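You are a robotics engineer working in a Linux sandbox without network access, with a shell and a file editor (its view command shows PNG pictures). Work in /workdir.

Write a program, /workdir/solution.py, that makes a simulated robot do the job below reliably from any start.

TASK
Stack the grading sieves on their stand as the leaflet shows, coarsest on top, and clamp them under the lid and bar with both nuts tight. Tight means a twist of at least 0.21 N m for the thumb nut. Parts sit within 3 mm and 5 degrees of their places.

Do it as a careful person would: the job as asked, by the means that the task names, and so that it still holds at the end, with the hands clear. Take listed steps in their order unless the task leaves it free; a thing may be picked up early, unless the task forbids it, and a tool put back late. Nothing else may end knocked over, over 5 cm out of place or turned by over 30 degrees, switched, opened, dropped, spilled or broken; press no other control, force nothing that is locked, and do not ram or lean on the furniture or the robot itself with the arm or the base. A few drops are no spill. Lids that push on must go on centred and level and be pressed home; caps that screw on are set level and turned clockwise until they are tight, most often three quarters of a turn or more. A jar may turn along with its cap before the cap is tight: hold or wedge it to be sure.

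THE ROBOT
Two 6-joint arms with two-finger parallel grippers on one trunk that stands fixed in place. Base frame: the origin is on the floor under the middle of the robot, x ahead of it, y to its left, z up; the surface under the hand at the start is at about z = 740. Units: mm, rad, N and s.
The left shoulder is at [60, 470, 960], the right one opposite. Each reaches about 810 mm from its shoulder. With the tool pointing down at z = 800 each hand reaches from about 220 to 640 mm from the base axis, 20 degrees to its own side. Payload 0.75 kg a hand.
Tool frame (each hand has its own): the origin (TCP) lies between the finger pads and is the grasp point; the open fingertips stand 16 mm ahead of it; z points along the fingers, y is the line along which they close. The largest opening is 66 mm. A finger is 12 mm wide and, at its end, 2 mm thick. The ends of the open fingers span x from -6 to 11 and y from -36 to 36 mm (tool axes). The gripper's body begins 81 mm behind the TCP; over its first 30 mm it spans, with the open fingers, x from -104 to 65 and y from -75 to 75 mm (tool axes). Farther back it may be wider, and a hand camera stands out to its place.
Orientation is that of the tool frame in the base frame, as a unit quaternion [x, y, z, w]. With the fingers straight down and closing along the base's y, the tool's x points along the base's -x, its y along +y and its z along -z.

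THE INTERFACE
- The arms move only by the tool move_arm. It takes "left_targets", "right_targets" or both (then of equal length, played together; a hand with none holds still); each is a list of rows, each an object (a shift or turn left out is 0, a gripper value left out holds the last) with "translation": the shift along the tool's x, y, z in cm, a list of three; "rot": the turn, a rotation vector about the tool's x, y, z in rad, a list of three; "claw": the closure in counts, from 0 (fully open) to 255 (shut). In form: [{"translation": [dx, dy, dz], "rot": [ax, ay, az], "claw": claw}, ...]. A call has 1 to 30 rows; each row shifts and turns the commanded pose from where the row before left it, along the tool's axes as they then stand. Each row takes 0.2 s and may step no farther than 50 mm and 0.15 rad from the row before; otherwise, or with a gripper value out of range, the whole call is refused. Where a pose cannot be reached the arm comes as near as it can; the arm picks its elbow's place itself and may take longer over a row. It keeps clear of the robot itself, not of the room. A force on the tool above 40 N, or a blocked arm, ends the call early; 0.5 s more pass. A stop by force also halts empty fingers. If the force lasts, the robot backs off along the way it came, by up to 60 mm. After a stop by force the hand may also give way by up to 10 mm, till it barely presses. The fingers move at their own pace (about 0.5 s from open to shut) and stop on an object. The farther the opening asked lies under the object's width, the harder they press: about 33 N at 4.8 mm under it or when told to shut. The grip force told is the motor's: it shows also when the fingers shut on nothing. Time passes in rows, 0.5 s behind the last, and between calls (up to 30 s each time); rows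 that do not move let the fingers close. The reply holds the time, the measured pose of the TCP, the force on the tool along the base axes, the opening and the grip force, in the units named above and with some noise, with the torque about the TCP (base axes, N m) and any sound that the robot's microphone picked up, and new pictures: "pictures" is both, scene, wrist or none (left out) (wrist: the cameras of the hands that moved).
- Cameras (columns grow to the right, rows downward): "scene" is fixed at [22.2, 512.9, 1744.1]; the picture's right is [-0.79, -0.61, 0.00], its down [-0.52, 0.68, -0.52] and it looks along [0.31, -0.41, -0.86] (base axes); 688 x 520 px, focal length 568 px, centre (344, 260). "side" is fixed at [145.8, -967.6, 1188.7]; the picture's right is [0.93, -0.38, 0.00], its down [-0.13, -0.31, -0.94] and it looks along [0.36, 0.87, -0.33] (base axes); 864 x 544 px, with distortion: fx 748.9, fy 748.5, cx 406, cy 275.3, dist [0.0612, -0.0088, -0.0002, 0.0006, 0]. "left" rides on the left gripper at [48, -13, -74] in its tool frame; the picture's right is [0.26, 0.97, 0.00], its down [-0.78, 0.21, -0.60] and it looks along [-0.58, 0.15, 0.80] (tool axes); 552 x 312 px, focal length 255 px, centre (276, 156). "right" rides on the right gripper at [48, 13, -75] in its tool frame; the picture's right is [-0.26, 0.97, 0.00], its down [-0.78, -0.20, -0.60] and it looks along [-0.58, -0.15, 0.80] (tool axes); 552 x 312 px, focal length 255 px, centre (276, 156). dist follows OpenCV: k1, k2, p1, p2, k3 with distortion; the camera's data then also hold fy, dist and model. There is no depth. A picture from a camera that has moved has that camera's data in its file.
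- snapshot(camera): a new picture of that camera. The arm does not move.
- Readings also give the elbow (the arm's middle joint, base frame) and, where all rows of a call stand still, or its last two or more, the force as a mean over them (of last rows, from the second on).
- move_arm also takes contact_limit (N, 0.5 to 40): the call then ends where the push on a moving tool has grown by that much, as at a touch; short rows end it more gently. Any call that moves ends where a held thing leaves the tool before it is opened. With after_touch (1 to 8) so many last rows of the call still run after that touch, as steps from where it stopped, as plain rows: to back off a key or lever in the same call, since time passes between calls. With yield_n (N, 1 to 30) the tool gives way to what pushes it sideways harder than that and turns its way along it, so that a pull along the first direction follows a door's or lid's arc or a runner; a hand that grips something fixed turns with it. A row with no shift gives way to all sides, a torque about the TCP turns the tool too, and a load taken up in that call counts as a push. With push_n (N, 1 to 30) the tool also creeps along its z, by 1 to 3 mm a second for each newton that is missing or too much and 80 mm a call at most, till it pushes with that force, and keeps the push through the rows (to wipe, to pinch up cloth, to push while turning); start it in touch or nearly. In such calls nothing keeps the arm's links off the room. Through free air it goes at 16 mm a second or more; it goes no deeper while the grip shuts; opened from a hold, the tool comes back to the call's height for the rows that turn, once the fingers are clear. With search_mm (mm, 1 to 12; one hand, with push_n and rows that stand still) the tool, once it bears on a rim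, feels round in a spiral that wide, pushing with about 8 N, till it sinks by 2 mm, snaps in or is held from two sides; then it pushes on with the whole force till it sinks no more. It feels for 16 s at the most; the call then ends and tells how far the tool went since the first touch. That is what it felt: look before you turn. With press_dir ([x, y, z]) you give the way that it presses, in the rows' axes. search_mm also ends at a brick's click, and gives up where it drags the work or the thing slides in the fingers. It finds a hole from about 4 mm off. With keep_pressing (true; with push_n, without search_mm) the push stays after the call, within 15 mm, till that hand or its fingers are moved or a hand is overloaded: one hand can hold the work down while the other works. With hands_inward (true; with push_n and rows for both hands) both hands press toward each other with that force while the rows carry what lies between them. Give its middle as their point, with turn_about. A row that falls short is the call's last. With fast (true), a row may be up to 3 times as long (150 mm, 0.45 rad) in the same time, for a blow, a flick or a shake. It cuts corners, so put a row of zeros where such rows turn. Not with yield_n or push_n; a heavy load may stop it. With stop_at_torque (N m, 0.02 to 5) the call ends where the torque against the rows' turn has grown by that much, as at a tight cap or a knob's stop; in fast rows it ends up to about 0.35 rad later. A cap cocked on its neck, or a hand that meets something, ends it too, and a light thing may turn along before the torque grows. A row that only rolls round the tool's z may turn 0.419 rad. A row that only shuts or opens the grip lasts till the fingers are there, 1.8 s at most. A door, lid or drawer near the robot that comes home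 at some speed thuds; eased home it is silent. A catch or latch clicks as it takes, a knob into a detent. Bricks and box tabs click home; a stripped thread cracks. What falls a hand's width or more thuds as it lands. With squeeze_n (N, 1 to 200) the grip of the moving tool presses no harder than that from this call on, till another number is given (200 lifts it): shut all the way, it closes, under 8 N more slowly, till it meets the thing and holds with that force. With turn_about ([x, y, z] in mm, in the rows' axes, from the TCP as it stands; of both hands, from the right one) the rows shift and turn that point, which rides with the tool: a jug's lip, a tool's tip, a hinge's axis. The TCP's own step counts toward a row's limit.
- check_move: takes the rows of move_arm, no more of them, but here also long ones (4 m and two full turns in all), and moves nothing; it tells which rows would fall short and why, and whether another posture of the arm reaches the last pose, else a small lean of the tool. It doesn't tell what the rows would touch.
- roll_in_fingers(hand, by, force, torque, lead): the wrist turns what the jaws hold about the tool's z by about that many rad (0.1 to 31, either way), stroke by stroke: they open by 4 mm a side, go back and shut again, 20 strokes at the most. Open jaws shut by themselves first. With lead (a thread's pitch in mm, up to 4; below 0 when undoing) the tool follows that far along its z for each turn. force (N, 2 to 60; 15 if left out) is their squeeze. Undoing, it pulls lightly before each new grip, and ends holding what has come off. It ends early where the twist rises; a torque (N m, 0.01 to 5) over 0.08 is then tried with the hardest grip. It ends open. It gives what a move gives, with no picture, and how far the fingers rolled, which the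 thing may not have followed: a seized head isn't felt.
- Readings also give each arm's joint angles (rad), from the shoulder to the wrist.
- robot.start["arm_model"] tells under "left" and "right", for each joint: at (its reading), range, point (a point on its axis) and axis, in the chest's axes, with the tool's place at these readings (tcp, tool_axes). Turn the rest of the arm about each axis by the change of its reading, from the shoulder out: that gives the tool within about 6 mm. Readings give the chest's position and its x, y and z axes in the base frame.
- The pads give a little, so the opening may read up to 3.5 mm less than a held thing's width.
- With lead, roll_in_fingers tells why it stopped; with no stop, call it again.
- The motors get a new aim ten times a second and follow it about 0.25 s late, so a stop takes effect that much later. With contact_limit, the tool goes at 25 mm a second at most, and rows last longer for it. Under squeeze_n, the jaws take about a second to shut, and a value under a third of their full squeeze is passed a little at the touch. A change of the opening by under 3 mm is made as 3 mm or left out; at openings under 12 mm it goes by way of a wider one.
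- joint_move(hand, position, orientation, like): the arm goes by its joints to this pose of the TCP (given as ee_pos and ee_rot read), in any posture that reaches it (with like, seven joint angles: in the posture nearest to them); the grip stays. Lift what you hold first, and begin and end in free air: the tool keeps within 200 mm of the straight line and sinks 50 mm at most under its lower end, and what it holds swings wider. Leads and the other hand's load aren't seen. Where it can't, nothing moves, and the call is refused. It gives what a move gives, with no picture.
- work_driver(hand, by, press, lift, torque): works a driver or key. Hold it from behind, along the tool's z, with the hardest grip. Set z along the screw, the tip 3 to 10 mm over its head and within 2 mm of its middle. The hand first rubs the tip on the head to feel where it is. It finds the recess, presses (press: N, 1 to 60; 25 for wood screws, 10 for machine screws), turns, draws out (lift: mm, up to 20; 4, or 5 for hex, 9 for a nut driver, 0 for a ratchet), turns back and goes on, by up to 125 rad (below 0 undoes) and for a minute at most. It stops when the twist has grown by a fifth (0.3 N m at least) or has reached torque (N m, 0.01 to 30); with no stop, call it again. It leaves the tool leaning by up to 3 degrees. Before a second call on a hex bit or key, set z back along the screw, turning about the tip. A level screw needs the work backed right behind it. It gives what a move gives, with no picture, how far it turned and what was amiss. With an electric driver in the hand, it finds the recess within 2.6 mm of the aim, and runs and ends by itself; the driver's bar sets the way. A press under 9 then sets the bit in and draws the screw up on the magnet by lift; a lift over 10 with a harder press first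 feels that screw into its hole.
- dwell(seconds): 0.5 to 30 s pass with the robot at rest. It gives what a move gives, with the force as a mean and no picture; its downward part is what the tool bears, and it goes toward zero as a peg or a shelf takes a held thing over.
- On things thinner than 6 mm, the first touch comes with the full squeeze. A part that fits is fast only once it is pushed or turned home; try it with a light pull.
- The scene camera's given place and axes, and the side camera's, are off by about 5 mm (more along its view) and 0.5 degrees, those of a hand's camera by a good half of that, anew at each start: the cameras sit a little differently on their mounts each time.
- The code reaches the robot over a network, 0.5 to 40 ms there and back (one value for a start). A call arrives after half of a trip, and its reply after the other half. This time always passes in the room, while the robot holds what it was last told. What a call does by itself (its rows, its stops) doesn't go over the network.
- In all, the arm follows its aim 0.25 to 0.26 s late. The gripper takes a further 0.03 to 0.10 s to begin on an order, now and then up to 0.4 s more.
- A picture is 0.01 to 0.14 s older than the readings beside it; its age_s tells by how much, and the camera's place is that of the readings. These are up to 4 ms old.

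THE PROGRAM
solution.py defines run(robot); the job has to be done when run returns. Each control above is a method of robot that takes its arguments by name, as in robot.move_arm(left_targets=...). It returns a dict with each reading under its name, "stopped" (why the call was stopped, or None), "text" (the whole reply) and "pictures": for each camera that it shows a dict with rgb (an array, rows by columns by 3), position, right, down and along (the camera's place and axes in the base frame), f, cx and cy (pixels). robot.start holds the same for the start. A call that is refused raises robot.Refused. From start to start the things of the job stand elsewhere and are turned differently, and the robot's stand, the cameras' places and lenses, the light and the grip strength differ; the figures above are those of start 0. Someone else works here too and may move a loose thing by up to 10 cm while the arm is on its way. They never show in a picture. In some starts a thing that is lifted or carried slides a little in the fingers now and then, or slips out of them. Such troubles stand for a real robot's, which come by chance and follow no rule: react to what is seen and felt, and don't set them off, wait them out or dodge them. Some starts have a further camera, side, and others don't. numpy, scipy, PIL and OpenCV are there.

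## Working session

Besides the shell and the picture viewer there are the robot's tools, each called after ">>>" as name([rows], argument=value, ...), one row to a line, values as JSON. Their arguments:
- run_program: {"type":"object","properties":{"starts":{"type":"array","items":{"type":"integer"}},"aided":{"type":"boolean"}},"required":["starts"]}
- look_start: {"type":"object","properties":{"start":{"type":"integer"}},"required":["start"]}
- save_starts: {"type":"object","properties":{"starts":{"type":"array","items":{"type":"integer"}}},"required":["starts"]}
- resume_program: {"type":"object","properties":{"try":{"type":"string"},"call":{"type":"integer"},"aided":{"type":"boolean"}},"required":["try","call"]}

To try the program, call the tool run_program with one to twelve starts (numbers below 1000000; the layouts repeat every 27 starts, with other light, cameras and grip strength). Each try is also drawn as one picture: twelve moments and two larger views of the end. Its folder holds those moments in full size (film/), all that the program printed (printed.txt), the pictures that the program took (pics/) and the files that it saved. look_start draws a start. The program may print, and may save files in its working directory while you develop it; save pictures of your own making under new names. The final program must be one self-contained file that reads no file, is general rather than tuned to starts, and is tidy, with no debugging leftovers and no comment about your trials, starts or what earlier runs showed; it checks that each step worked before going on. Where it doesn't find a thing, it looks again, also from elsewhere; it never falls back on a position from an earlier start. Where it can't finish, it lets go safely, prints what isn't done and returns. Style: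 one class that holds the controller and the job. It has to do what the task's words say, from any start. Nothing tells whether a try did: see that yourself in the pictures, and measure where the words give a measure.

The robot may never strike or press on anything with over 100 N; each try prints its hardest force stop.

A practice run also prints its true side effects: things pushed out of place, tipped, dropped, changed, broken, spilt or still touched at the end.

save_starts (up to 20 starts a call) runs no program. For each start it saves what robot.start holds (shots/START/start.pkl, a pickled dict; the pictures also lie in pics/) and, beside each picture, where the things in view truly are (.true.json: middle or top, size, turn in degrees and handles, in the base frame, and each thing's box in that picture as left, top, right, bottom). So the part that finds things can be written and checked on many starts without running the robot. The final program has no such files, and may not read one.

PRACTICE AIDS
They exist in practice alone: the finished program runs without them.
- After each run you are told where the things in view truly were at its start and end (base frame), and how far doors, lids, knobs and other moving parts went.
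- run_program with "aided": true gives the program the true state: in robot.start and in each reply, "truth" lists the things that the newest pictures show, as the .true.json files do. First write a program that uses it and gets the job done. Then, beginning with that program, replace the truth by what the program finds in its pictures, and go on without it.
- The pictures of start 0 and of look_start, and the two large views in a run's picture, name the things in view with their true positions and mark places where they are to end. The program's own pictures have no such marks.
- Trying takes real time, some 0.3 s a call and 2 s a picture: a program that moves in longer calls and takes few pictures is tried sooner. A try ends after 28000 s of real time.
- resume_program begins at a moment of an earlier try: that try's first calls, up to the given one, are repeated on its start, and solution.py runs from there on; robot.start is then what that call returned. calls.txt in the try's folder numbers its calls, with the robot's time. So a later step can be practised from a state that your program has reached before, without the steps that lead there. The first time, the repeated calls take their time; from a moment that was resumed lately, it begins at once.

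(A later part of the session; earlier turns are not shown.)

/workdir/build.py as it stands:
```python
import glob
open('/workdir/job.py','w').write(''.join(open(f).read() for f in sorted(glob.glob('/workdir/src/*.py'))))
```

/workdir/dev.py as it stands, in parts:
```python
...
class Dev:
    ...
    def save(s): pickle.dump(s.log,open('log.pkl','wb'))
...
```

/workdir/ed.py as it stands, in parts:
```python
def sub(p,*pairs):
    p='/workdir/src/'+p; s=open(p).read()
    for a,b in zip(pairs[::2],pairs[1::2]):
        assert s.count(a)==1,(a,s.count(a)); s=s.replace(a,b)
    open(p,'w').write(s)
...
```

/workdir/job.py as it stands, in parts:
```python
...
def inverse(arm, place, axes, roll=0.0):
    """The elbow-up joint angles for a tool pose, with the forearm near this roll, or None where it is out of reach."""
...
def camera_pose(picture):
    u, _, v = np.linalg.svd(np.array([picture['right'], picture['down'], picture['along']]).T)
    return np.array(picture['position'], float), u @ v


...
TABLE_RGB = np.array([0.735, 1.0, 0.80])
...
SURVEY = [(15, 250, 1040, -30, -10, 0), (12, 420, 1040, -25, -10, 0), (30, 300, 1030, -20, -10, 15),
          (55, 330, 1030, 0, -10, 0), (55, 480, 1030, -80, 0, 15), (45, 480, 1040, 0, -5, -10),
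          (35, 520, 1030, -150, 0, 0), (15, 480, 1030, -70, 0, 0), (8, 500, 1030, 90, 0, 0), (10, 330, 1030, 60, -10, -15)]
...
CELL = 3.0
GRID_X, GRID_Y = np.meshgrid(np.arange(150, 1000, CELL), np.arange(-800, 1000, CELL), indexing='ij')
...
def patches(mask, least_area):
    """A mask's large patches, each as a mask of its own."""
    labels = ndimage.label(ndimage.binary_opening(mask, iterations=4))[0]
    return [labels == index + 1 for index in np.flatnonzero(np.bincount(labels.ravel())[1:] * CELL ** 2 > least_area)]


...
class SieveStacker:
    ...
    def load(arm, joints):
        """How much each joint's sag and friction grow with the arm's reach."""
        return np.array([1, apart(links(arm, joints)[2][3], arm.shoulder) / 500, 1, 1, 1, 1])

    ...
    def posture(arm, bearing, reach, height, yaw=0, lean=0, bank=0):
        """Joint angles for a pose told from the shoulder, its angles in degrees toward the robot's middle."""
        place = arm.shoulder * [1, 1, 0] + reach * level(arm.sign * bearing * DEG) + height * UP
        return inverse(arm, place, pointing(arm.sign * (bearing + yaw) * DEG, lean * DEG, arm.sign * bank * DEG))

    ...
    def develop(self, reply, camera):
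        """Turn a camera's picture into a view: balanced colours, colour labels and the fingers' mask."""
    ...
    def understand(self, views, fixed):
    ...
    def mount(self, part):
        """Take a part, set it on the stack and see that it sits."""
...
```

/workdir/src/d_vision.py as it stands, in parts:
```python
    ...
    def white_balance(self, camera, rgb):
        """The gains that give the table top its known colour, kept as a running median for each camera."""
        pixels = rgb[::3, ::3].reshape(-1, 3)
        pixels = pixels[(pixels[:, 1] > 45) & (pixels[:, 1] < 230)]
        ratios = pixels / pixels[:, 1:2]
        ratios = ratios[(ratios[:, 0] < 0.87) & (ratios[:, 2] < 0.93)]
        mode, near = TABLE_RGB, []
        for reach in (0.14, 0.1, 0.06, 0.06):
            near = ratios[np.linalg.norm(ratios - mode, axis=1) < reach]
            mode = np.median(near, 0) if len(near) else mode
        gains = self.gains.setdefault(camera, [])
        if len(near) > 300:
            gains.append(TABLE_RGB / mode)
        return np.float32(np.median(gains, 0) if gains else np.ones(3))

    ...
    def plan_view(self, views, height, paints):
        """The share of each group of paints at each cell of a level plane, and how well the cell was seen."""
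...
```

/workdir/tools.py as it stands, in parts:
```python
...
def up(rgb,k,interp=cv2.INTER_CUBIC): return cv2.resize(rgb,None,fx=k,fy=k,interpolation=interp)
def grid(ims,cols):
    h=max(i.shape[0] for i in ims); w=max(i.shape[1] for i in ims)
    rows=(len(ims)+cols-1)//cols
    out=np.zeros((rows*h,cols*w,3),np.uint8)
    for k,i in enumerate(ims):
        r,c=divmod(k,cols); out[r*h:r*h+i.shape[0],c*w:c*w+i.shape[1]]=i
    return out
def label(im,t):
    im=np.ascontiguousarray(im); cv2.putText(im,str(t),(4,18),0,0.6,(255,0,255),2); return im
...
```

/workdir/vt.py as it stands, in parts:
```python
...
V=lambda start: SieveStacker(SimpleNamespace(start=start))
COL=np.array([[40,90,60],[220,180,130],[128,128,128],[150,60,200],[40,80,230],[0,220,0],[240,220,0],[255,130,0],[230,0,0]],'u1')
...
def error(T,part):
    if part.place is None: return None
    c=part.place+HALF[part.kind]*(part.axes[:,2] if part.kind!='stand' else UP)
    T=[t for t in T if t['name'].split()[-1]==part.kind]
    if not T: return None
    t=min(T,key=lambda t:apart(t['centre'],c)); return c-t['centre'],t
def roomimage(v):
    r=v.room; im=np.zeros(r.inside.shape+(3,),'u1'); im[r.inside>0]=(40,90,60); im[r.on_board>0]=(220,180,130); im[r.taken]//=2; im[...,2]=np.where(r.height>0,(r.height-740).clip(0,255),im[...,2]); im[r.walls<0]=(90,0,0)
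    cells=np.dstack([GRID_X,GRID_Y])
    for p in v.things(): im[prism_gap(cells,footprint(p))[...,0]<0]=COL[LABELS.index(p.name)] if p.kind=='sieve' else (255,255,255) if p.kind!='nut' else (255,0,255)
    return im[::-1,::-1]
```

```bash
cd /workdir; grep -n -A14 "^def inverse" src/a_kin.py; grep -n -A6 "^def forward" src/a_kin.py;  grep -n -A5 "^def camera_pose" src/*.py; grep -n -A22 "def __init__" src/c_motion.py; grep -n -A6 "def reading" src/c_motion.py;  grep -n -A12 "def posture" src/*.py; grep -n "^SURVEY" -A3 src/*.py; sed -n 1,12p runs/036_start281/calls.txt | cut -c1-200; ls shots; cat tools.py | head -30
```

```text
99:def inverse(arm, place, axes, roll=0.0):
100-    """The elbow-up joint angles for a tool pose, with the forearm near this roll, or None where it is out of reach."""
101-    wrist = place - HAND * axes[:, 2] - arm.shoulder
102-    upper, crank = np.linalg.norm(UPPER_ARM), np.arctan2(UPPER_ARM[0], UPPER_ARM[2])
103-    cosine = (wrist @ wrist - upper ** 2 - FOREARM ** 2) / (2 * upper * FOREARM)
104-    if abs(cosine) >= 1:
105-        return None
106-    bend, waist = np.arccos(cosine), heading(wrist)
107-    lift = np.arctan2(np.hypot(*wrist[:2]), wrist[2]) - np.arctan2(FOREARM * np.sin(bend), upper + FOREARM * cosine)
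108-    rest = (turn(2, waist) @ turn(1, lift + bend)).T @ axes
109-    roll = arm.sign * roll + wrap(np.arctan2(rest[1, 2], rest[0, 2]) - arm.sign * roll, np.pi)
110-    rest = turn(2, -roll) @ rest
111-    pitch, spin = np.arctan2(rest[0, 2], rest[2, 2]), np.arctan2(rest[1, 0], rest[1, 1])
112-    joints = np.array([arm.sign * waist, lift - crank, bend + crank, arm.sign * roll, pitch, arm.sign * spin])
113-    return joints if (abs(joints - MIDWAY) < SWING).all() else None
88:def forward(arm, joints):
89-    return links(arm, joints)[:2]
90-
91-
92-def jacobian(arm, joints, point):
93-    """How a point that rides with the tool shifts and turns with each joint."""
94-    _, _, pivots, axes = links(arm, joints)
src/a_kin.py:116:def camera_pose(picture):
src/a_kin.py-117-    u, _, v = np.linalg.svd(np.array([picture['right'], picture['down'], picture['along']]).T)
src/a_kin.py-118-    return np.array(picture['position'], float), u @ v
src/a_kin.py-119-
src/a_kin.py-120-
src/a_kin.py-121-def swung(axes, direction):
6:    def __init__(self, robot):
7-        self.robot, self.now = robot, robot.start
8-        self.arms = [self.new_arm('left', -1), self.new_arm('right', 1)]
9-        self.stand = self.new_part('stand', 'stand')
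10-        self.layers = [self.new_part('pan', 'pan')] + [self.new_part('sieve', name) for name in SIEVES]
11-        self.layers += [self.new_part('lid', 'lid'), self.new_part('bar', 'bar')]
12-        self.nuts = [self.new_part('nut', name) for name in ('first nut', 'second nut')]
13-        self.parts = self.layers + self.nuts
14-        self.held = None            # the part in a hand and its pose in that tool's frame
15-        self.active = self.arms[0]  # the arm whose turn it is
16-        self.observer = None        # the arm whose camera last measured the stack
17-        self.room = None            # the table, the boards and what stands on them
18-        self.gains, self.sightings = {}, []
19-
20-    def new_arm(self, name, sign):
21-        arm = SimpleNamespace(name=name, sign=sign, shoulder=np.array([60.0, -470.0 * sign, 960.0]),
22-                              error=np.zeros(12), sense=np.zeros(6), offset=None, parked=False, unsure=True)
23-        arm.aim, arm.sent = self.reading(arm), self.read_pose(arm)
24-        tcp, tool = forward(arm, arm.aim)
25-        eye, axes = camera_pose(self.now['pictures'][name])
26-        arm.mount = tool.T @ (eye - tcp), tool.T @ axes
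27-        return arm
28-
36:    def reading(self, arm):
37-        return np.array(self.now[arm.name + '_joint angles'])[DRIVEN]
38-
39-    def read_pose(self, arm):
40-        return np.array(self.now[arm.name + '_ee_pos']), Rotation.from_quat(self.now[arm.name + '_ee_rot']).as_matrix()
41-
42-    def opening(self, arm):
src/c_motion.py:197:    def posture(arm, bearing, reach, height, yaw=0, lean=0, bank=0):
src/c_motion.py-198-        """Joint angles for a pose told from the shoulder, its angles in degrees toward the robot's middle."""
src/c_motion.py-199-        place = arm.shoulder * [1, 1, 0] + reach * level(arm.sign * bearing * DEG) + height * UP
src/c_motion.py-200-        return inverse(arm, place, pointing(arm.sign * (bearing + yaw) * DEG, lean * DEG, arm.sign * bank * DEG))
src/c_motion.py-201-
src/c_motion.py-202-    def park(self, arm):
src/c_motion.py-203-        if not arm.parked:
src/c_motion.py-204-            self.travel(arm, self.posture(arm, 15, 250, 1040))
src/c_motion.py-205-            arm.parked = arm.unsure = True
src/c_motion.py-206-
src/c_motion.py-207-    def take_turn(self, arm):
src/c_motion.py-208-        """Get the other arm out of this one's way."""
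src/c_motion.py-209-        for other in self.arms:
src/b_shapes.py:38:SURVEY = [(15, 250, 1040, -30, -10, 0), (12, 420, 1040, -25, -10, 0), (30, 300, 1030, -20, -10, 15),
src/b_shapes.py-39-          (55, 330, 1030, 0, -10, 0), (55, 480, 1030, -80, 0, 15), (45, 480, 1040, 0, -5, -10),
src/b_shapes.py-40-          (35, 520, 1030, -150, 0, 0), (15, 480, 1030, -70, 0, 0), (8, 500, 1030, 90, 0, 0), (10, 330, 1030, 60, -10, -15)]
src/b_shapes.py-41-
1 3.0 s move_arm
2 5.5 s move_arm
3 6.3 s joint_move
4 8.0 s move_arm
5 8.8 s move_arm
6 10.6 s move_arm
7 11.3 s move_arm
8 13.2 s move_arm
9 13.9 s move_arm
10 16.1 s move_arm
11 16.9 s move_arm
12 19.9 s move_arm
0
1
10
11
12
13
14
15
16
17
18
19
2
20
21
22
23
24
25
26
27
28
281
29
3
30
31
32
33
34
35
36
37
38
39
4
5
6
7
8
9
import pickle, json, numpy as np, cv2
from PIL import Image
def load(n): return pickle.load(open(f'/workdir/shots/{n}/start.pkl','rb'))
def truth(n,c='scene'): return json.load(open(f'/workdir/shots/{n}/pics/000_{c}.true.json'))['things']
def save(name,rgb): Image.fromarray(np.ascontiguousarray(rgb).astype(np.uint8)).save(f'/workdir/v/{name}.png')
def up(rgb,k,interp=cv2.INTER_CUBIC): return cv2.resize(rgb,None,fx=k,fy=k,interpolation=interp)
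def grid(ims,cols):
    h=max(i.shape[0] for i in ims); w=max(i.shape[1] for i in ims)
    rows=(len(ims)+cols-1)//cols
    out=np.zeros((rows*h,cols*w,3),np.uint8)
    for k,i in enumerate(ims):
        r,c=divmod(k,cols); out[r*h:r*h+i.shape[0],c*w:c*w+i.shape[1]]=i
    return out
def label(im,t):
    im=np.ascontiguousarray(im); cv2.putText(im,str(t),(4,18),0,0.6,(255,0,255),2); return im
def runlog(name): return pickle.load(open(f'/workdir/runs/{name}/log.pkl','rb'))
```

```bash
cd /workdir; cat > sv2.py <<'E'
"replay the survey of an unaided run from its pictures"
from vt import *
import glob, json, os
from PIL import Image
def pic(f):
    p=json.load(open(f[:-4]+'.json')); p['rgb']=np.array(Image.open(f).convert('RGB')); return p
def survey_of(run,understand=True):
    d=f'/workdir/runs/{run}/pics/'
    st=dict(tools.load(0)); v=V(st); views=[]; n=dict(left=0,right=0)
    for f in sorted(glob.glob(d+'*.png')):
        k,c=os.path.basename(f)[:-4].split('_')
        if int(k)==0: continue
        p=pic(f)
        if c=='scene':
            scene=v.develop({'pictures':{c:p}},c); break
        arm=v.arms[c=='right']
        eye,axes=camera_pose(p); tool=axes@arm.mount[1].T; tcp=eye-tool@arm.mount[0]
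        want=v.posture(arm,*SURVEY[min(n[c],9)]); n[c]+=1
        j=inverse(arm,tcp,tool,want[3])
        if j is None: j=want
        v.now=dict(v.now); v.now[c+'_joint angles']=list(np.insert(j,2,0)); v.now[c+'_width']=66
        w=v.develop({'pictures':{c:p}},c); w.name=c; views.append(w)
    if understand: v.understand(views,[scene])
    return v,views,scene
if __name__=='__main__':
    v,views,scene=survey_of(sys.argv[1])
    for p in [v.stand]+v.parts: print(p.name,p.place)
    for a in v.arms: print(a.name,np.degrees(a.error[:6]),a.error[6:9],np.degrees(a.error[9:]))
    print({k:np.median(g,0).round(2).tolist() for k,g in v.gains.items()})
    save('a',up(roomimage(v),2,cv2.INTER_NEAREST))
    save('b',grid([x for w in views[10:] for x in (w.rgb.clip(0,255).astype('u1'),COL[w.label])],4))
E
export OMP_NUM_THREADS=1; time python sv2.py 036_start281
```

```text
stand [550.7 121.2 739.2]
pan [460.7 502.9 748.8]
purple [458.9 503.5 747.7]
blue None
green [633.8 539.7 748. ]
yellow [389.8 120.7 740. ]
orange [468.7 369.6 748.1]
red [602.6 378.4 746.9]
lid None
bar [571.2 734.3 747.4]
first nut [367.5 535.  748.5]
second nut [374.  472.4 748.6]
left [-0.6  0.6 -0.  -1.3  2.7  2.3] [-1.3 -0.5  2.5] [ 0.2 -0.1 -0. ]
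right [ 0.6  0.3 -0.9  1.6 -1.6 -3.9] [ 0.5 -1.  -1.7] [ 0.1 -0.2 -0. ]
{'left': [0.97, 1.0, 1.01], 'right': [0.97, 1.0, 1.0], 'scene': nan}
numpy/_core/fromnumeric.py:3860: RuntimeWarning: Mean of empty slice.
  return _methods._mean(a, axis=axis, dtype=dtype,
numpy/_core/_methods.py:144: RuntimeWarning: invalid value encountered in scalar divide
  ret = ret.dtype.type(ret / rcount)

real	0m41.678s
user	0m40.669s
sys	0m0.768s
```

View /workdir/v/a.png

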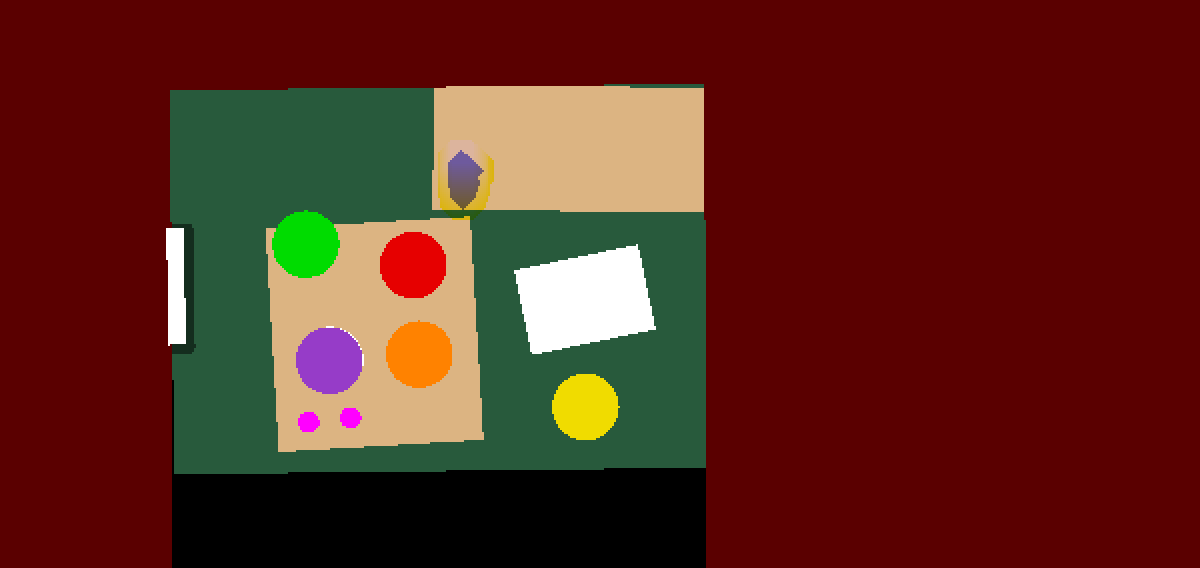

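View /workdir/v/b.png

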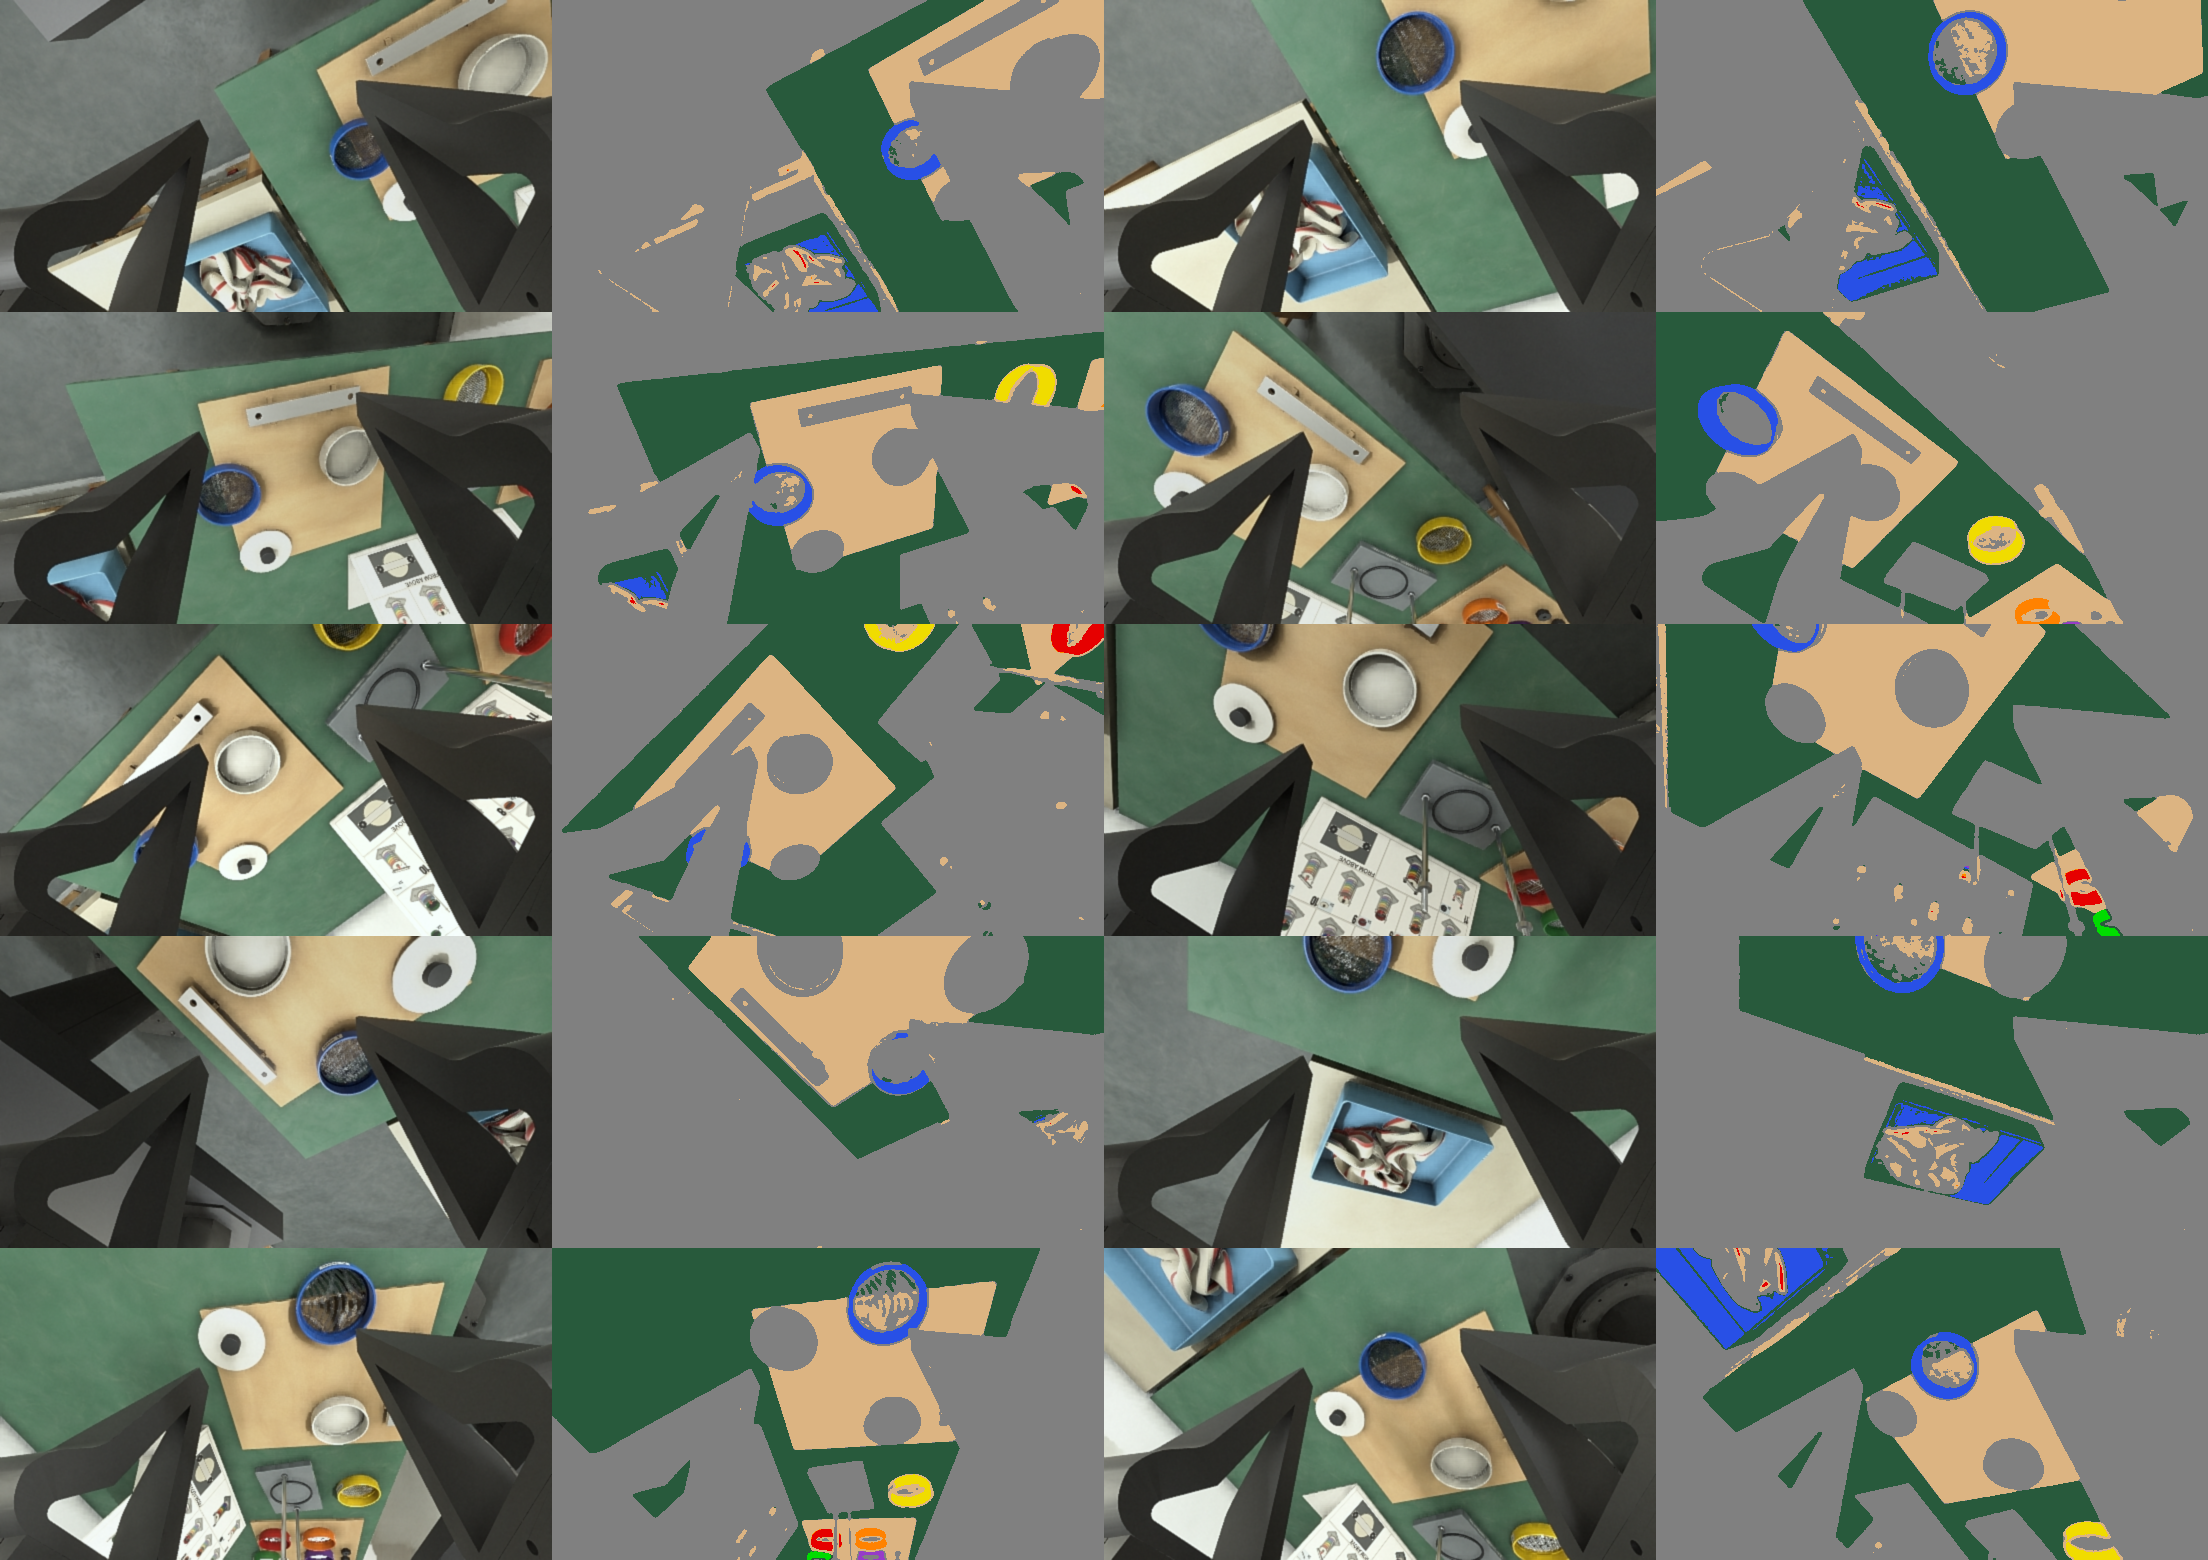

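View /workdir/runs/036_start281/pics/058_scene.png

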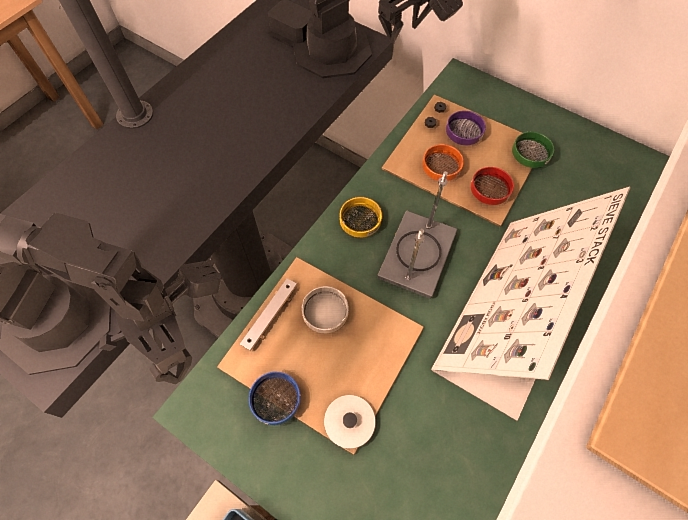

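```bash
cd /workdir; grep -n -A8 "^def patches" src/*.py; grep -n -A8 "^def bounds" src/*.py;  grep -n -A6 "^def chroma" src/*.py; sed -n 81,114p src/d_vision.py; sed -n 277,303p src/d_vision.py; cat > t78.py <<'E'
from sv2 import *
v=V(tools.load(0))
rows=[]
fs=sorted(glob.glob('shots/*/pics/000_scene.png'))+sorted(glob.glob('runs/03[3-6]*/pics/000_scene.png'))
for c in ('scene','left','right'):
  out=[]
  for f in fs:
    f=f.replace('scene',c)
    rgb=cv2.GaussianBlur(pic(f)['rgb'].astype('f4'),(0,0),.6); v.gains={}
    g=v.white_balance(c,rgb)
    px=rgb[::3,::3].reshape(-1,3); px=px[(px[:,1]>45)&(px[:,1]<230)]; r=px/px[:,1:2]
    s=r[(r[:,0]*r[:,2]<.72)&(r[:,0]<1.02)&(r[:,2]<1.1)]
    m=np.median(s,0) if len(s) else np.zeros(3)
    out.append((f.split('/')[1],len(v.gains[c]),(TABLE_RGB/g)[[0,2]].round(2),m[[0,2]].round(2),len(s)))
  print(c)
  for o in sorted(out,key=lambda o:o[3][0]/max(o[3][1],.01))[:4]+sorted(out,key=lambda o:o[3][0]/max(o[3][1],.01))[-8:]: print('  ',o[0],o[1],o[2].tolist(),o[3].round(2).tolist(),o[4])
  print('  failed',[o[0] for o in out if not o[1]],len(out))
E
export OMP_NUM_THREADS=1; time python t78.py
```

```text
src/b_shapes.py:303:def patches(mask, least_area):
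src/b_shapes.py-304-    """A mask's large patches, each as a mask of its own."""
src/b_shapes.py-305-    labels = ndimage.label(ndimage.binary_opening(mask, iterations=4))[0]
src/b_shapes.py-306-    return [labels == index + 1 for index in np.flatnonzero(np.bincount(labels.ravel())[1:] * CELL ** 2 > least_area)]
src/b_shapes.py-307-
src/b_shapes.py-308-
src/b_shapes.py-309-def bounds(mask):
src/b_shapes.py-310-    """The smallest rectangle round a mask, as a prism."""
src/b_shapes.py-311-    middle, size, angle = cv2.minAreaRect(np.float32([GRID_X[mask], GRID_Y[mask]]).T.copy())
src/b_shapes.py:309:def bounds(mask):
src/b_shapes.py-310-    """The smallest rectangle round a mask, as a prism."""
src/b_shapes.py-311-    middle, size, angle = cv2.minAreaRect(np.float32([GRID_X[mask], GRID_Y[mask]]).T.copy())
src/b_shapes.py-312-    return prism(middle, 0, 0, np.array(size) / 2 + CELL / 2, angle * DEG)
src/b_shapes.py:47:def chroma(rgb):
src/b_shapes.py-48-    red, green, blue = np.moveaxis(rgb, -1, 0)
src/b_shapes.py-49-    return np.stack([red - (green + blue) / 2, 0.866 * (green - blue)], -1) / (rgb.max(-1, keepdims=True) + 2)
src/b_shapes.py-50-
src/b_shapes.py-51-
src/b_shapes.py-52-def likeness(rgb, test):
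src/b_shapes.py-53-    """How much pixels look like the inner side of an edge of this sort."""
    def candidates(self, part, views, near=None, reach=130):
        """The likeliest poses of a part that lies on the table, best first."""
        paint = part.name if part.kind == 'sieve' else 'grey'
        height = (TABLE + BOARD) / 2 + (MIDDLE[part.kind] if part.kind != 'bar' else 18)
        (own, bare), seen = self.plan_view(views, height, [[paint], ['table', 'board']])
        inside = self.room.inside if self.room else np.full(GRID_X.shape, 99)
        seen = np.float32((seen > 0) & (inside > -3))
        if part.kind == 'sieve':
            own, bare = cv2.dilate(own, np.ones((3, 3))), 1 - own
        yaws = np.arange(0, 180, 6) * DEG if part.kind in ('stand', 'bar') else [0.0]
        scores = []
        for yaw in yaws:
            score = 1
            for image, kernel in zip((own, bare), stencil(part.kind, yaw)):
                kernel = np.float32(kernel / kernel.sum())
                score = score * cv2.filter2D(image * seen, -1, kernel) / (0.7 * cv2.filter2D(seen, -1, kernel) + 0.3)
            scores.append(score)
        best, which = np.max(scores, 0), np.argmax(scores, 0)
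        best[inside < -3] = 0
        if near is not None:
            best[np.hypot(GRID_X - near[0], GRID_Y - near[1]) > reach] = 0
        if part.kind == 'nut':
            others = [footprint(other) for other in self.things() if other is not part]
            best[prism_gap(np.dstack([GRID_X, GRID_Y]), others).min(-1, initial=99) < 4] = 0
        found = []
        while len(found) < 5 and best.max() > 0.3:
            cell = np.unravel_index(best.argmax(), best.shape)
            place = np.array([GRID_X[cell], GRID_Y[cell], 0.0])
            place[2] = self.surface(place) + (BAR_LIFT if part.kind == 'bar' else 0)
            found.append(SimpleNamespace(place=place, axes=turn(2, yaws[which[cell]]), score=float(best[cell])))
            best[np.hypot(GRID_X - place[0], GRID_Y - place[1]) < (25 if part.kind == 'nut' else 70)] = 0
        return found

    # ----- fitting outlines -----
    def locate(self, part, views, near=None):
        """Search the views for a part that lies on the table; True if it was found."""
        best, most = [], 0.3 if part.kind == 'nut' else 0.0
        for guess in self.candidates(part, views, near):
            spread = (6, 6, 4, 0.1, 0.1, 0.08) if part.kind != 'stand' else (6, 6, 2, 0.01, 0.01, 0.08)
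            if part.kind == 'nut' and near is not None:
                fits = [fit for fit in (self.sight_lying(view, part, guess, 0.3) for view in views) if fit]
            else:
                fits = [fit for fit in (self.sight(view, part, guess, spread) for view in views) if fit]
            evidence = guess.score * max((fit.share * fit.match for fit in fits), default=0)
            if evidence > most:
                best, most = fits, evidence
        if best:
            self.accept(part, best, anew=True)
        return bool(best)

    def accept(self, part, fits, anew=False):
        """Take a part's pose from its surest fit, and let the hands' fits count toward the calibration."""
        fit = min(fits, key=lambda fit: np.trace(fit.doubt[:3, :3]) + (0 if fit.view.arm else 100))
        if anew or part.mark is None or apart(fit.middle, part.mark.point) > 8:
            part.mark = SimpleNamespace(point=fit.middle, height=fit.middle[2], doubt=50.0)
        part.place, part.axes = fit.place, fit.axes
        self.rest_mark(part)
        for fit in fits:
            if fit.view.arm:
                self.remember(part, fit)

scene
   36 1 [0.61, 0.88] [0.6200000047683716, 0.8999999761581421] 11635
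   4 1 [0.68, 0.87] [0.6800000071525574, 0.8700000047683716] 6101
   13 1 [0.69, 0.85] [0.6899999976158142, 0.8500000238418579] 7998
   17 1 [0.7, 0.86] [0.7099999785423279, 0.8600000143051147] 9730
   24 1 [0.78, 0.75] [0.7799999713897705, 0.75] 7726
   033_start201 1 [0.78, 0.75] [0.7799999713897705, 0.75] 11277
   034_start201 1 [0.78, 0.75] [0.7799999713897705, 0.75] 11277
   33 1 [0.77, 0.74] [0.7699999809265137, 0.7400000095367432] 11714
   035_start243 1 [0.82, 0.75] [0.8199999928474426, 0.75] 8914
   035_start254 1 [0.81, 0.73] [0.8100000023841858, 0.7300000190734863] 10454
   281 0 [0.74, 0.8] [0.949999988079071, 0.7200000286102295] 7077
   036_start281 0 [0.74, 0.8] [0.949999988079071, 0.7200000286102295] 7077
  failed ['281', '036_start281'] 89
left
   32 1 [0.68, 0.85] [0.6800000071525574, 0.8500000238418579] 5000
   4 1 [0.69, 0.86] [0.6899999976158142, 0.8600000143051147] 4802
   26 1 [0.7, 0.86] [0.699999988079071, 0.8600000143051147] 5447
   033_start210 1 [0.73, 0.89] [0.7300000190734863, 0.8899999856948853] 5201
   11 1 [0.77, 0.76] [0.7699999809265137, 0.7599999904632568] 4295
   034_start220 1 [0.77, 0.76] [0.7699999809265137, 0.7599999904632568] 4615
   21 1 [0.77, 0.75] [0.7699999809265137, 0.75] 5365
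   036_start282 1 [0.77, 0.75] [0.7699999809265137, 0.75] 4237
   38 1 [0.8, 0.76] [0.800000011920929, 0.7599999904632568] 5676
   8 1 [0.82, 0.77] [0.8199999928474426, 0.7699999809265137] 4287
   035_start250 1 [0.82, 0.77] [0.8199999928474426, 0.7699999809265137] 3748
   036_start287 1 [0.8, 0.73] [0.800000011920929, 0.7300000190734863] 4688
  failed [] 89
right
   23 1 [0.65, 0.92] [0.6600000262260437, 0.9300000071525574] 5243
   1 1 [0.68, 0.85] [0.6899999976158142, 0.8500000238418579] 5238
   17 1 [0.72, 0.87] [0.7200000286102295, 0.8700000047683716] 4808
   4 1 [0.72, 0.87] [0.7200000286102295, 0.8700000047683716] 4235
   20 1 [0.8, 0.77] [0.800000011920929, 0.7699999809265137] 5126
   31 1 [0.8, 0.77] [0.800000011920929, 0.7699999809265137] 5028
   036_start287 1 [0.8, 0.77] [0.800000011920929, 0.7699999809265137] 5098
   33 1 [0.78, 0.75] [0.7900000214576721, 0.75] 5346
   21 1 [0.77, 0.73] [0.7699999809265137, 0.7300000190734863] 5459
   35 1 [0.8, 0.75] [0.800000011920929, 0.75] 4787
   034_start220 1 [0.8, 0.75] [0.800000011920929, 0.75] 4679
   036_start282 1 [0.81, 0.75] [0.8100000023841858, 0.75] 5232
  failed [] 89
real	0m5.002s
user	0m3.882s
sys	0m0.190s
```

```bash
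cd /workdir; cat > t79.py <<'E'
from sv2 import *
v=V(tools.load(0))
def new(rgb):
    pixels = rgb[::3, ::3].reshape(-1, 3)
    pixels = pixels[(pixels[:, 1] > 45) & (pixels[:, 1] < 230)]
    ratios = pixels / pixels[:, 1:2]
    ratios = ratios[ratios[:, 0] * ratios[:, 2] < 0.76]
    mode, near = TABLE_RGB, []
    for reach in (0.28, 0.14, 0.1, 0.06, 0.06):
        near = ratios[np.linalg.norm(ratios - mode, axis=1) < reach]
        mode = np.median(near, 0) if len(near) else mode
    return TABLE_RGB/mode if len(near)>300 else None
for run in sorted(glob.glob('runs/036*'))+sorted(glob.glob('runs/035*'))[:4]:
    G={};v.gains={};worst={}
    for f in sorted(glob.glob(run+'/pics/*.png'))[2:][::1]:
        c=f[:-4].split('_')[-1]
        if c=='side' or '/000_' in f: continue
        if len(G.get(c,[]))>30: continue
        rgb=cv2.GaussianBlur(pic(f)['rgb'].astype('f4'),(0,0),.6)
        old=v.white_balance(c,rgb); g=new(rgb)
        if g is not None: G.setdefault(c,[]).append(g)
        m=np.median(G[c],0) if G.get(c) else np.ones(3)
        worst[c]=max(worst.get(c,0),abs(m-old).max())
    print(run,{c:round(float(w),3) for c,w in worst.items()},{c:(int((abs(np.array(g)-np.median(g,0)).max(1)>.06).sum()),len(g)) for c,g in G.items()})
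print('synthetic casts')
for f in ['runs/036_start281/pics/058_scene.png','runs/036_start271/pics/000_scene.png','runs/036_start281/pics/034_right.png','runs/036_start281/pics/006_left.png','runs/036_start281/pics/052_right.png']:
    rgb=cv2.GaussianBlur(pic(f)['rgb'].astype('f4'),(0,0),.6); g0=new(rgb); rgb=rgb*g0
    print(f,g0.round(2).tolist(),[None if g is None else round(float(abs(g*c-1).max()),2) for c in ([1.35,1,.85],[1.3,1,.75],[.72,1,1.2],[.8,1,.85],[1.12,1,1.1],[1.25,1,1],[1,1,1.25]) for g in [new((rgb*c).clip(0,255).astype('f4'))]])
E
export OMP_NUM_THREADS=1; time python t79.py
```

```text
runs/036_start271 {'left': 0.0, 'right': 0.0, 'scene': 0.0} {'left': (0, 31), 'right': (0, 31), 'scene': (0, 1)}
runs/036_start275 {'left': 0.0, 'right': 0.001, 'scene': 0.0} {'left': (0, 31), 'right': (1, 31), 'scene': (0, 1)}
runs/036_start277 {'left': 0.0, 'right': 0.0, 'scene': 0.0} {'left': (0, 31), 'right': (1, 30), 'scene': (0, 1)}
runs/036_start278 {'left': 0.001, 'right': 0.0, 'scene': 0.0} {'left': (0, 31), 'right': (0, 31), 'scene': (0, 1)}
runs/036_start281 {'left': 0.0, 'right': 0.0, 'scene': 0.227} {'left': (0, 21), 'right': (0, 10), 'scene': (0, 1)}
runs/036_start282 {'left': 0.0, 'right': 0.0, 'scene': 0.0} {'left': (0, 31), 'right': (0, 31), 'scene': (0, 1)}
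runs/036_start284 {'left': 0.0, 'right': 0.0, 'scene': 0.0} {'left': (1, 31), 'right': (0, 25), 'scene': (0, 1)}
runs/036_start287 {'left': 0.0, 'right': 0.0, 'scene': 0.0} {'left': (0, 31), 'right': (0, 31), 'scene': (0, 1)}
runs/036_start292 {'left': 0.0, 'right': 0.0, 'scene': 0.0} {'left': (0, 31), 'right': (0, 31), 'scene': (0, 1)}
runs/036_start294 {'left': 0.0, 'right': 0.0, 'scene': 0.0} {'left': (0, 31), 'right': (0, 30), 'scene': (0, 1)}
runs/036_start295 {'left': 0.0, 'right': 0.0, 'scene': 0.0} {'left': (0, 31), 'right': (0, 31), 'scene': (0, 1)}
runs/036_start304 {'left': 0.0, 'right': 0.0, 'scene': 0.0} {'left': (0, 31), 'right': (0, 30), 'scene': (0, 1)}
runs/035_start243 {'left': 0.0, 'right': 0.0, 'scene': 0.0} {'left': (0, 31), 'right': (0, 31), 'scene': (0, 1)}
runs/035_start245 {'left': 0.0, 'right': 0.0, 'scene': 0.0} {'left': (0, 31), 'right': (0, 31), 'scene': (0, 1)}
runs/035_start247 {'left': 0.0, 'right': 0.0, 'scene': 0.0} {'left': (1, 31), 'right': (0, 31), 'scene': (0, 1)}
runs/035_start249 {'left': 0.0, 'right': 0.0, 'scene': 0.0} {'left': (0, 31), 'right': (0, 31), 'scene': (0, 1)}
synthetic casts
runs/036_start281/pics/058_scene.png [0.77, 1.0, 1.1] [0.0, 0.0, 0.0, 0.25, 0.0, 0.0, 0.0]
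runs/036_start271/pics/000_scene.png [1.0, 1.0, 1.0] [0.0, 0.0, 0.0, 0.25, 0.01, 0.01, 0.01]
runs/036_start281/pics/034_right.png [0.97, 1.0, 0.99] [0.0, 0.0, 0.0, 0.25, 0.0, 0.0, 0.0]
runs/036_start281/pics/006_left.png [0.98, 1.0, 1.01] [0.0, 0.0, 0.0, 0.26, 0.0, 0.0, 0.0]
runs/036_start281/pics/052_right.png [0.96, 1.0, 0.99] [0.0, None, 0.0, 0.25, 0.01, 0.01, 0.01]
real	0m12.671s
user	0m10.916s
sys	0m0.364s
```

```bash
cd /workdir; python - <<'E'
from ed import *
sub('d_vision.py',"""        ratios = ratios[(ratios[:, 0] < 0.87) & (ratios[:, 2] < 0.93)]
        mode, near = TABLE_RGB, []
        for reach in (0.14, 0.1, 0.06, 0.06):""","""        ratios = ratios[ratios[:, 0] * ratios[:, 2] < 0.76]     # greenish, in warm and in cool light alike
        mode, near = TABLE_RGB, []
        for reach in (0.28, 0.14, 0.1, 0.06, 0.06):""")
E
cat > t80.py <<'E'
from sv2 import *
for run in sys.argv[1:]:
    v,views,scene=survey_of(run)
    (table,board),seen=v.plan_view(views+[scene],744,[['table'],['board']])
    P=patches(table>.6,8000)
    print(run,[(int(p.sum()*CELL**2/1000),int(GRID_X[p].min()),int(GRID_X[p].max()),int(GRID_Y[p].min()),int(GRID_Y[p].max())) for p in P],[p.name for p in [v.stand]+v.parts if p.place is None],flush=True)
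    im=roomimage(v); im2=np.zeros_like(im); im2[table[::-1,::-1]>.6]=(40,160,60); im2[board[::-1,::-1]>.5]=(220,180,130)
    save('m_'+run,label(np.vstack([im,im2]),run))
E
export OMP_NUM_THREADS=1; python build.py; sed -i 's/^exec(open(.\/workdir\/build.py.).read()); //' vt.py; head -5 vt.py
(timeout 400 python t80.py 036_start281 036_start271 036_start275 036_start277 > f1.txt 2>&1 &  timeout 400 python t80.py 036_start278 036_start282 036_start284 036_start287 > f2.txt 2>&1; wait); cat f1.txt f2.txt
python - <<'E'
from tools import *
import glob
save('a',grid([np.array(Image.open(f)) for f in sorted(glob.glob('v/m_036*.png'))],4))
E
```

```text
"vision test bench"
import rec, tools, time, sys
from tools import save, grid, label, up
exec(compile(open('/workdir/job.py').read(),'/workdir/job.py','exec')); np.set_printoptions(suppress=True,precision=1,linewidth=200)
V=lambda start: SieveStacker(SimpleNamespace(start=start))
036_start281 [(449, 294, 999, -497, 736)] []
036_start271 [(287, 249, 999, -608, 214), (10, 255, 312, 121, 424), (206, 258, 999, 184, 643), (19, 510, 807, -797, -626)] []
036_start275 [(293, 309, 999, -608, 193), (8, 309, 351, 217, 424), (176, 309, 999, 217, 640), (17, 561, 879, -695, -623)] []
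036_start277 [(369, 345, 999, -506, 748), (12, 636, 909, -710, -524)] []
036_start278 [(516, 252, 999, -626, 631), (22, 498, 813, -800, -638)] []
036_start282 [(490, 249, 999, -551, 691), (15, 540, 804, -770, -572)] []
036_start284 [(484, 306, 999, -452, 790)] []
036_start287 [(229, 243, 999, -554, -35), (283, 243, 999, -83, 685)] []
```

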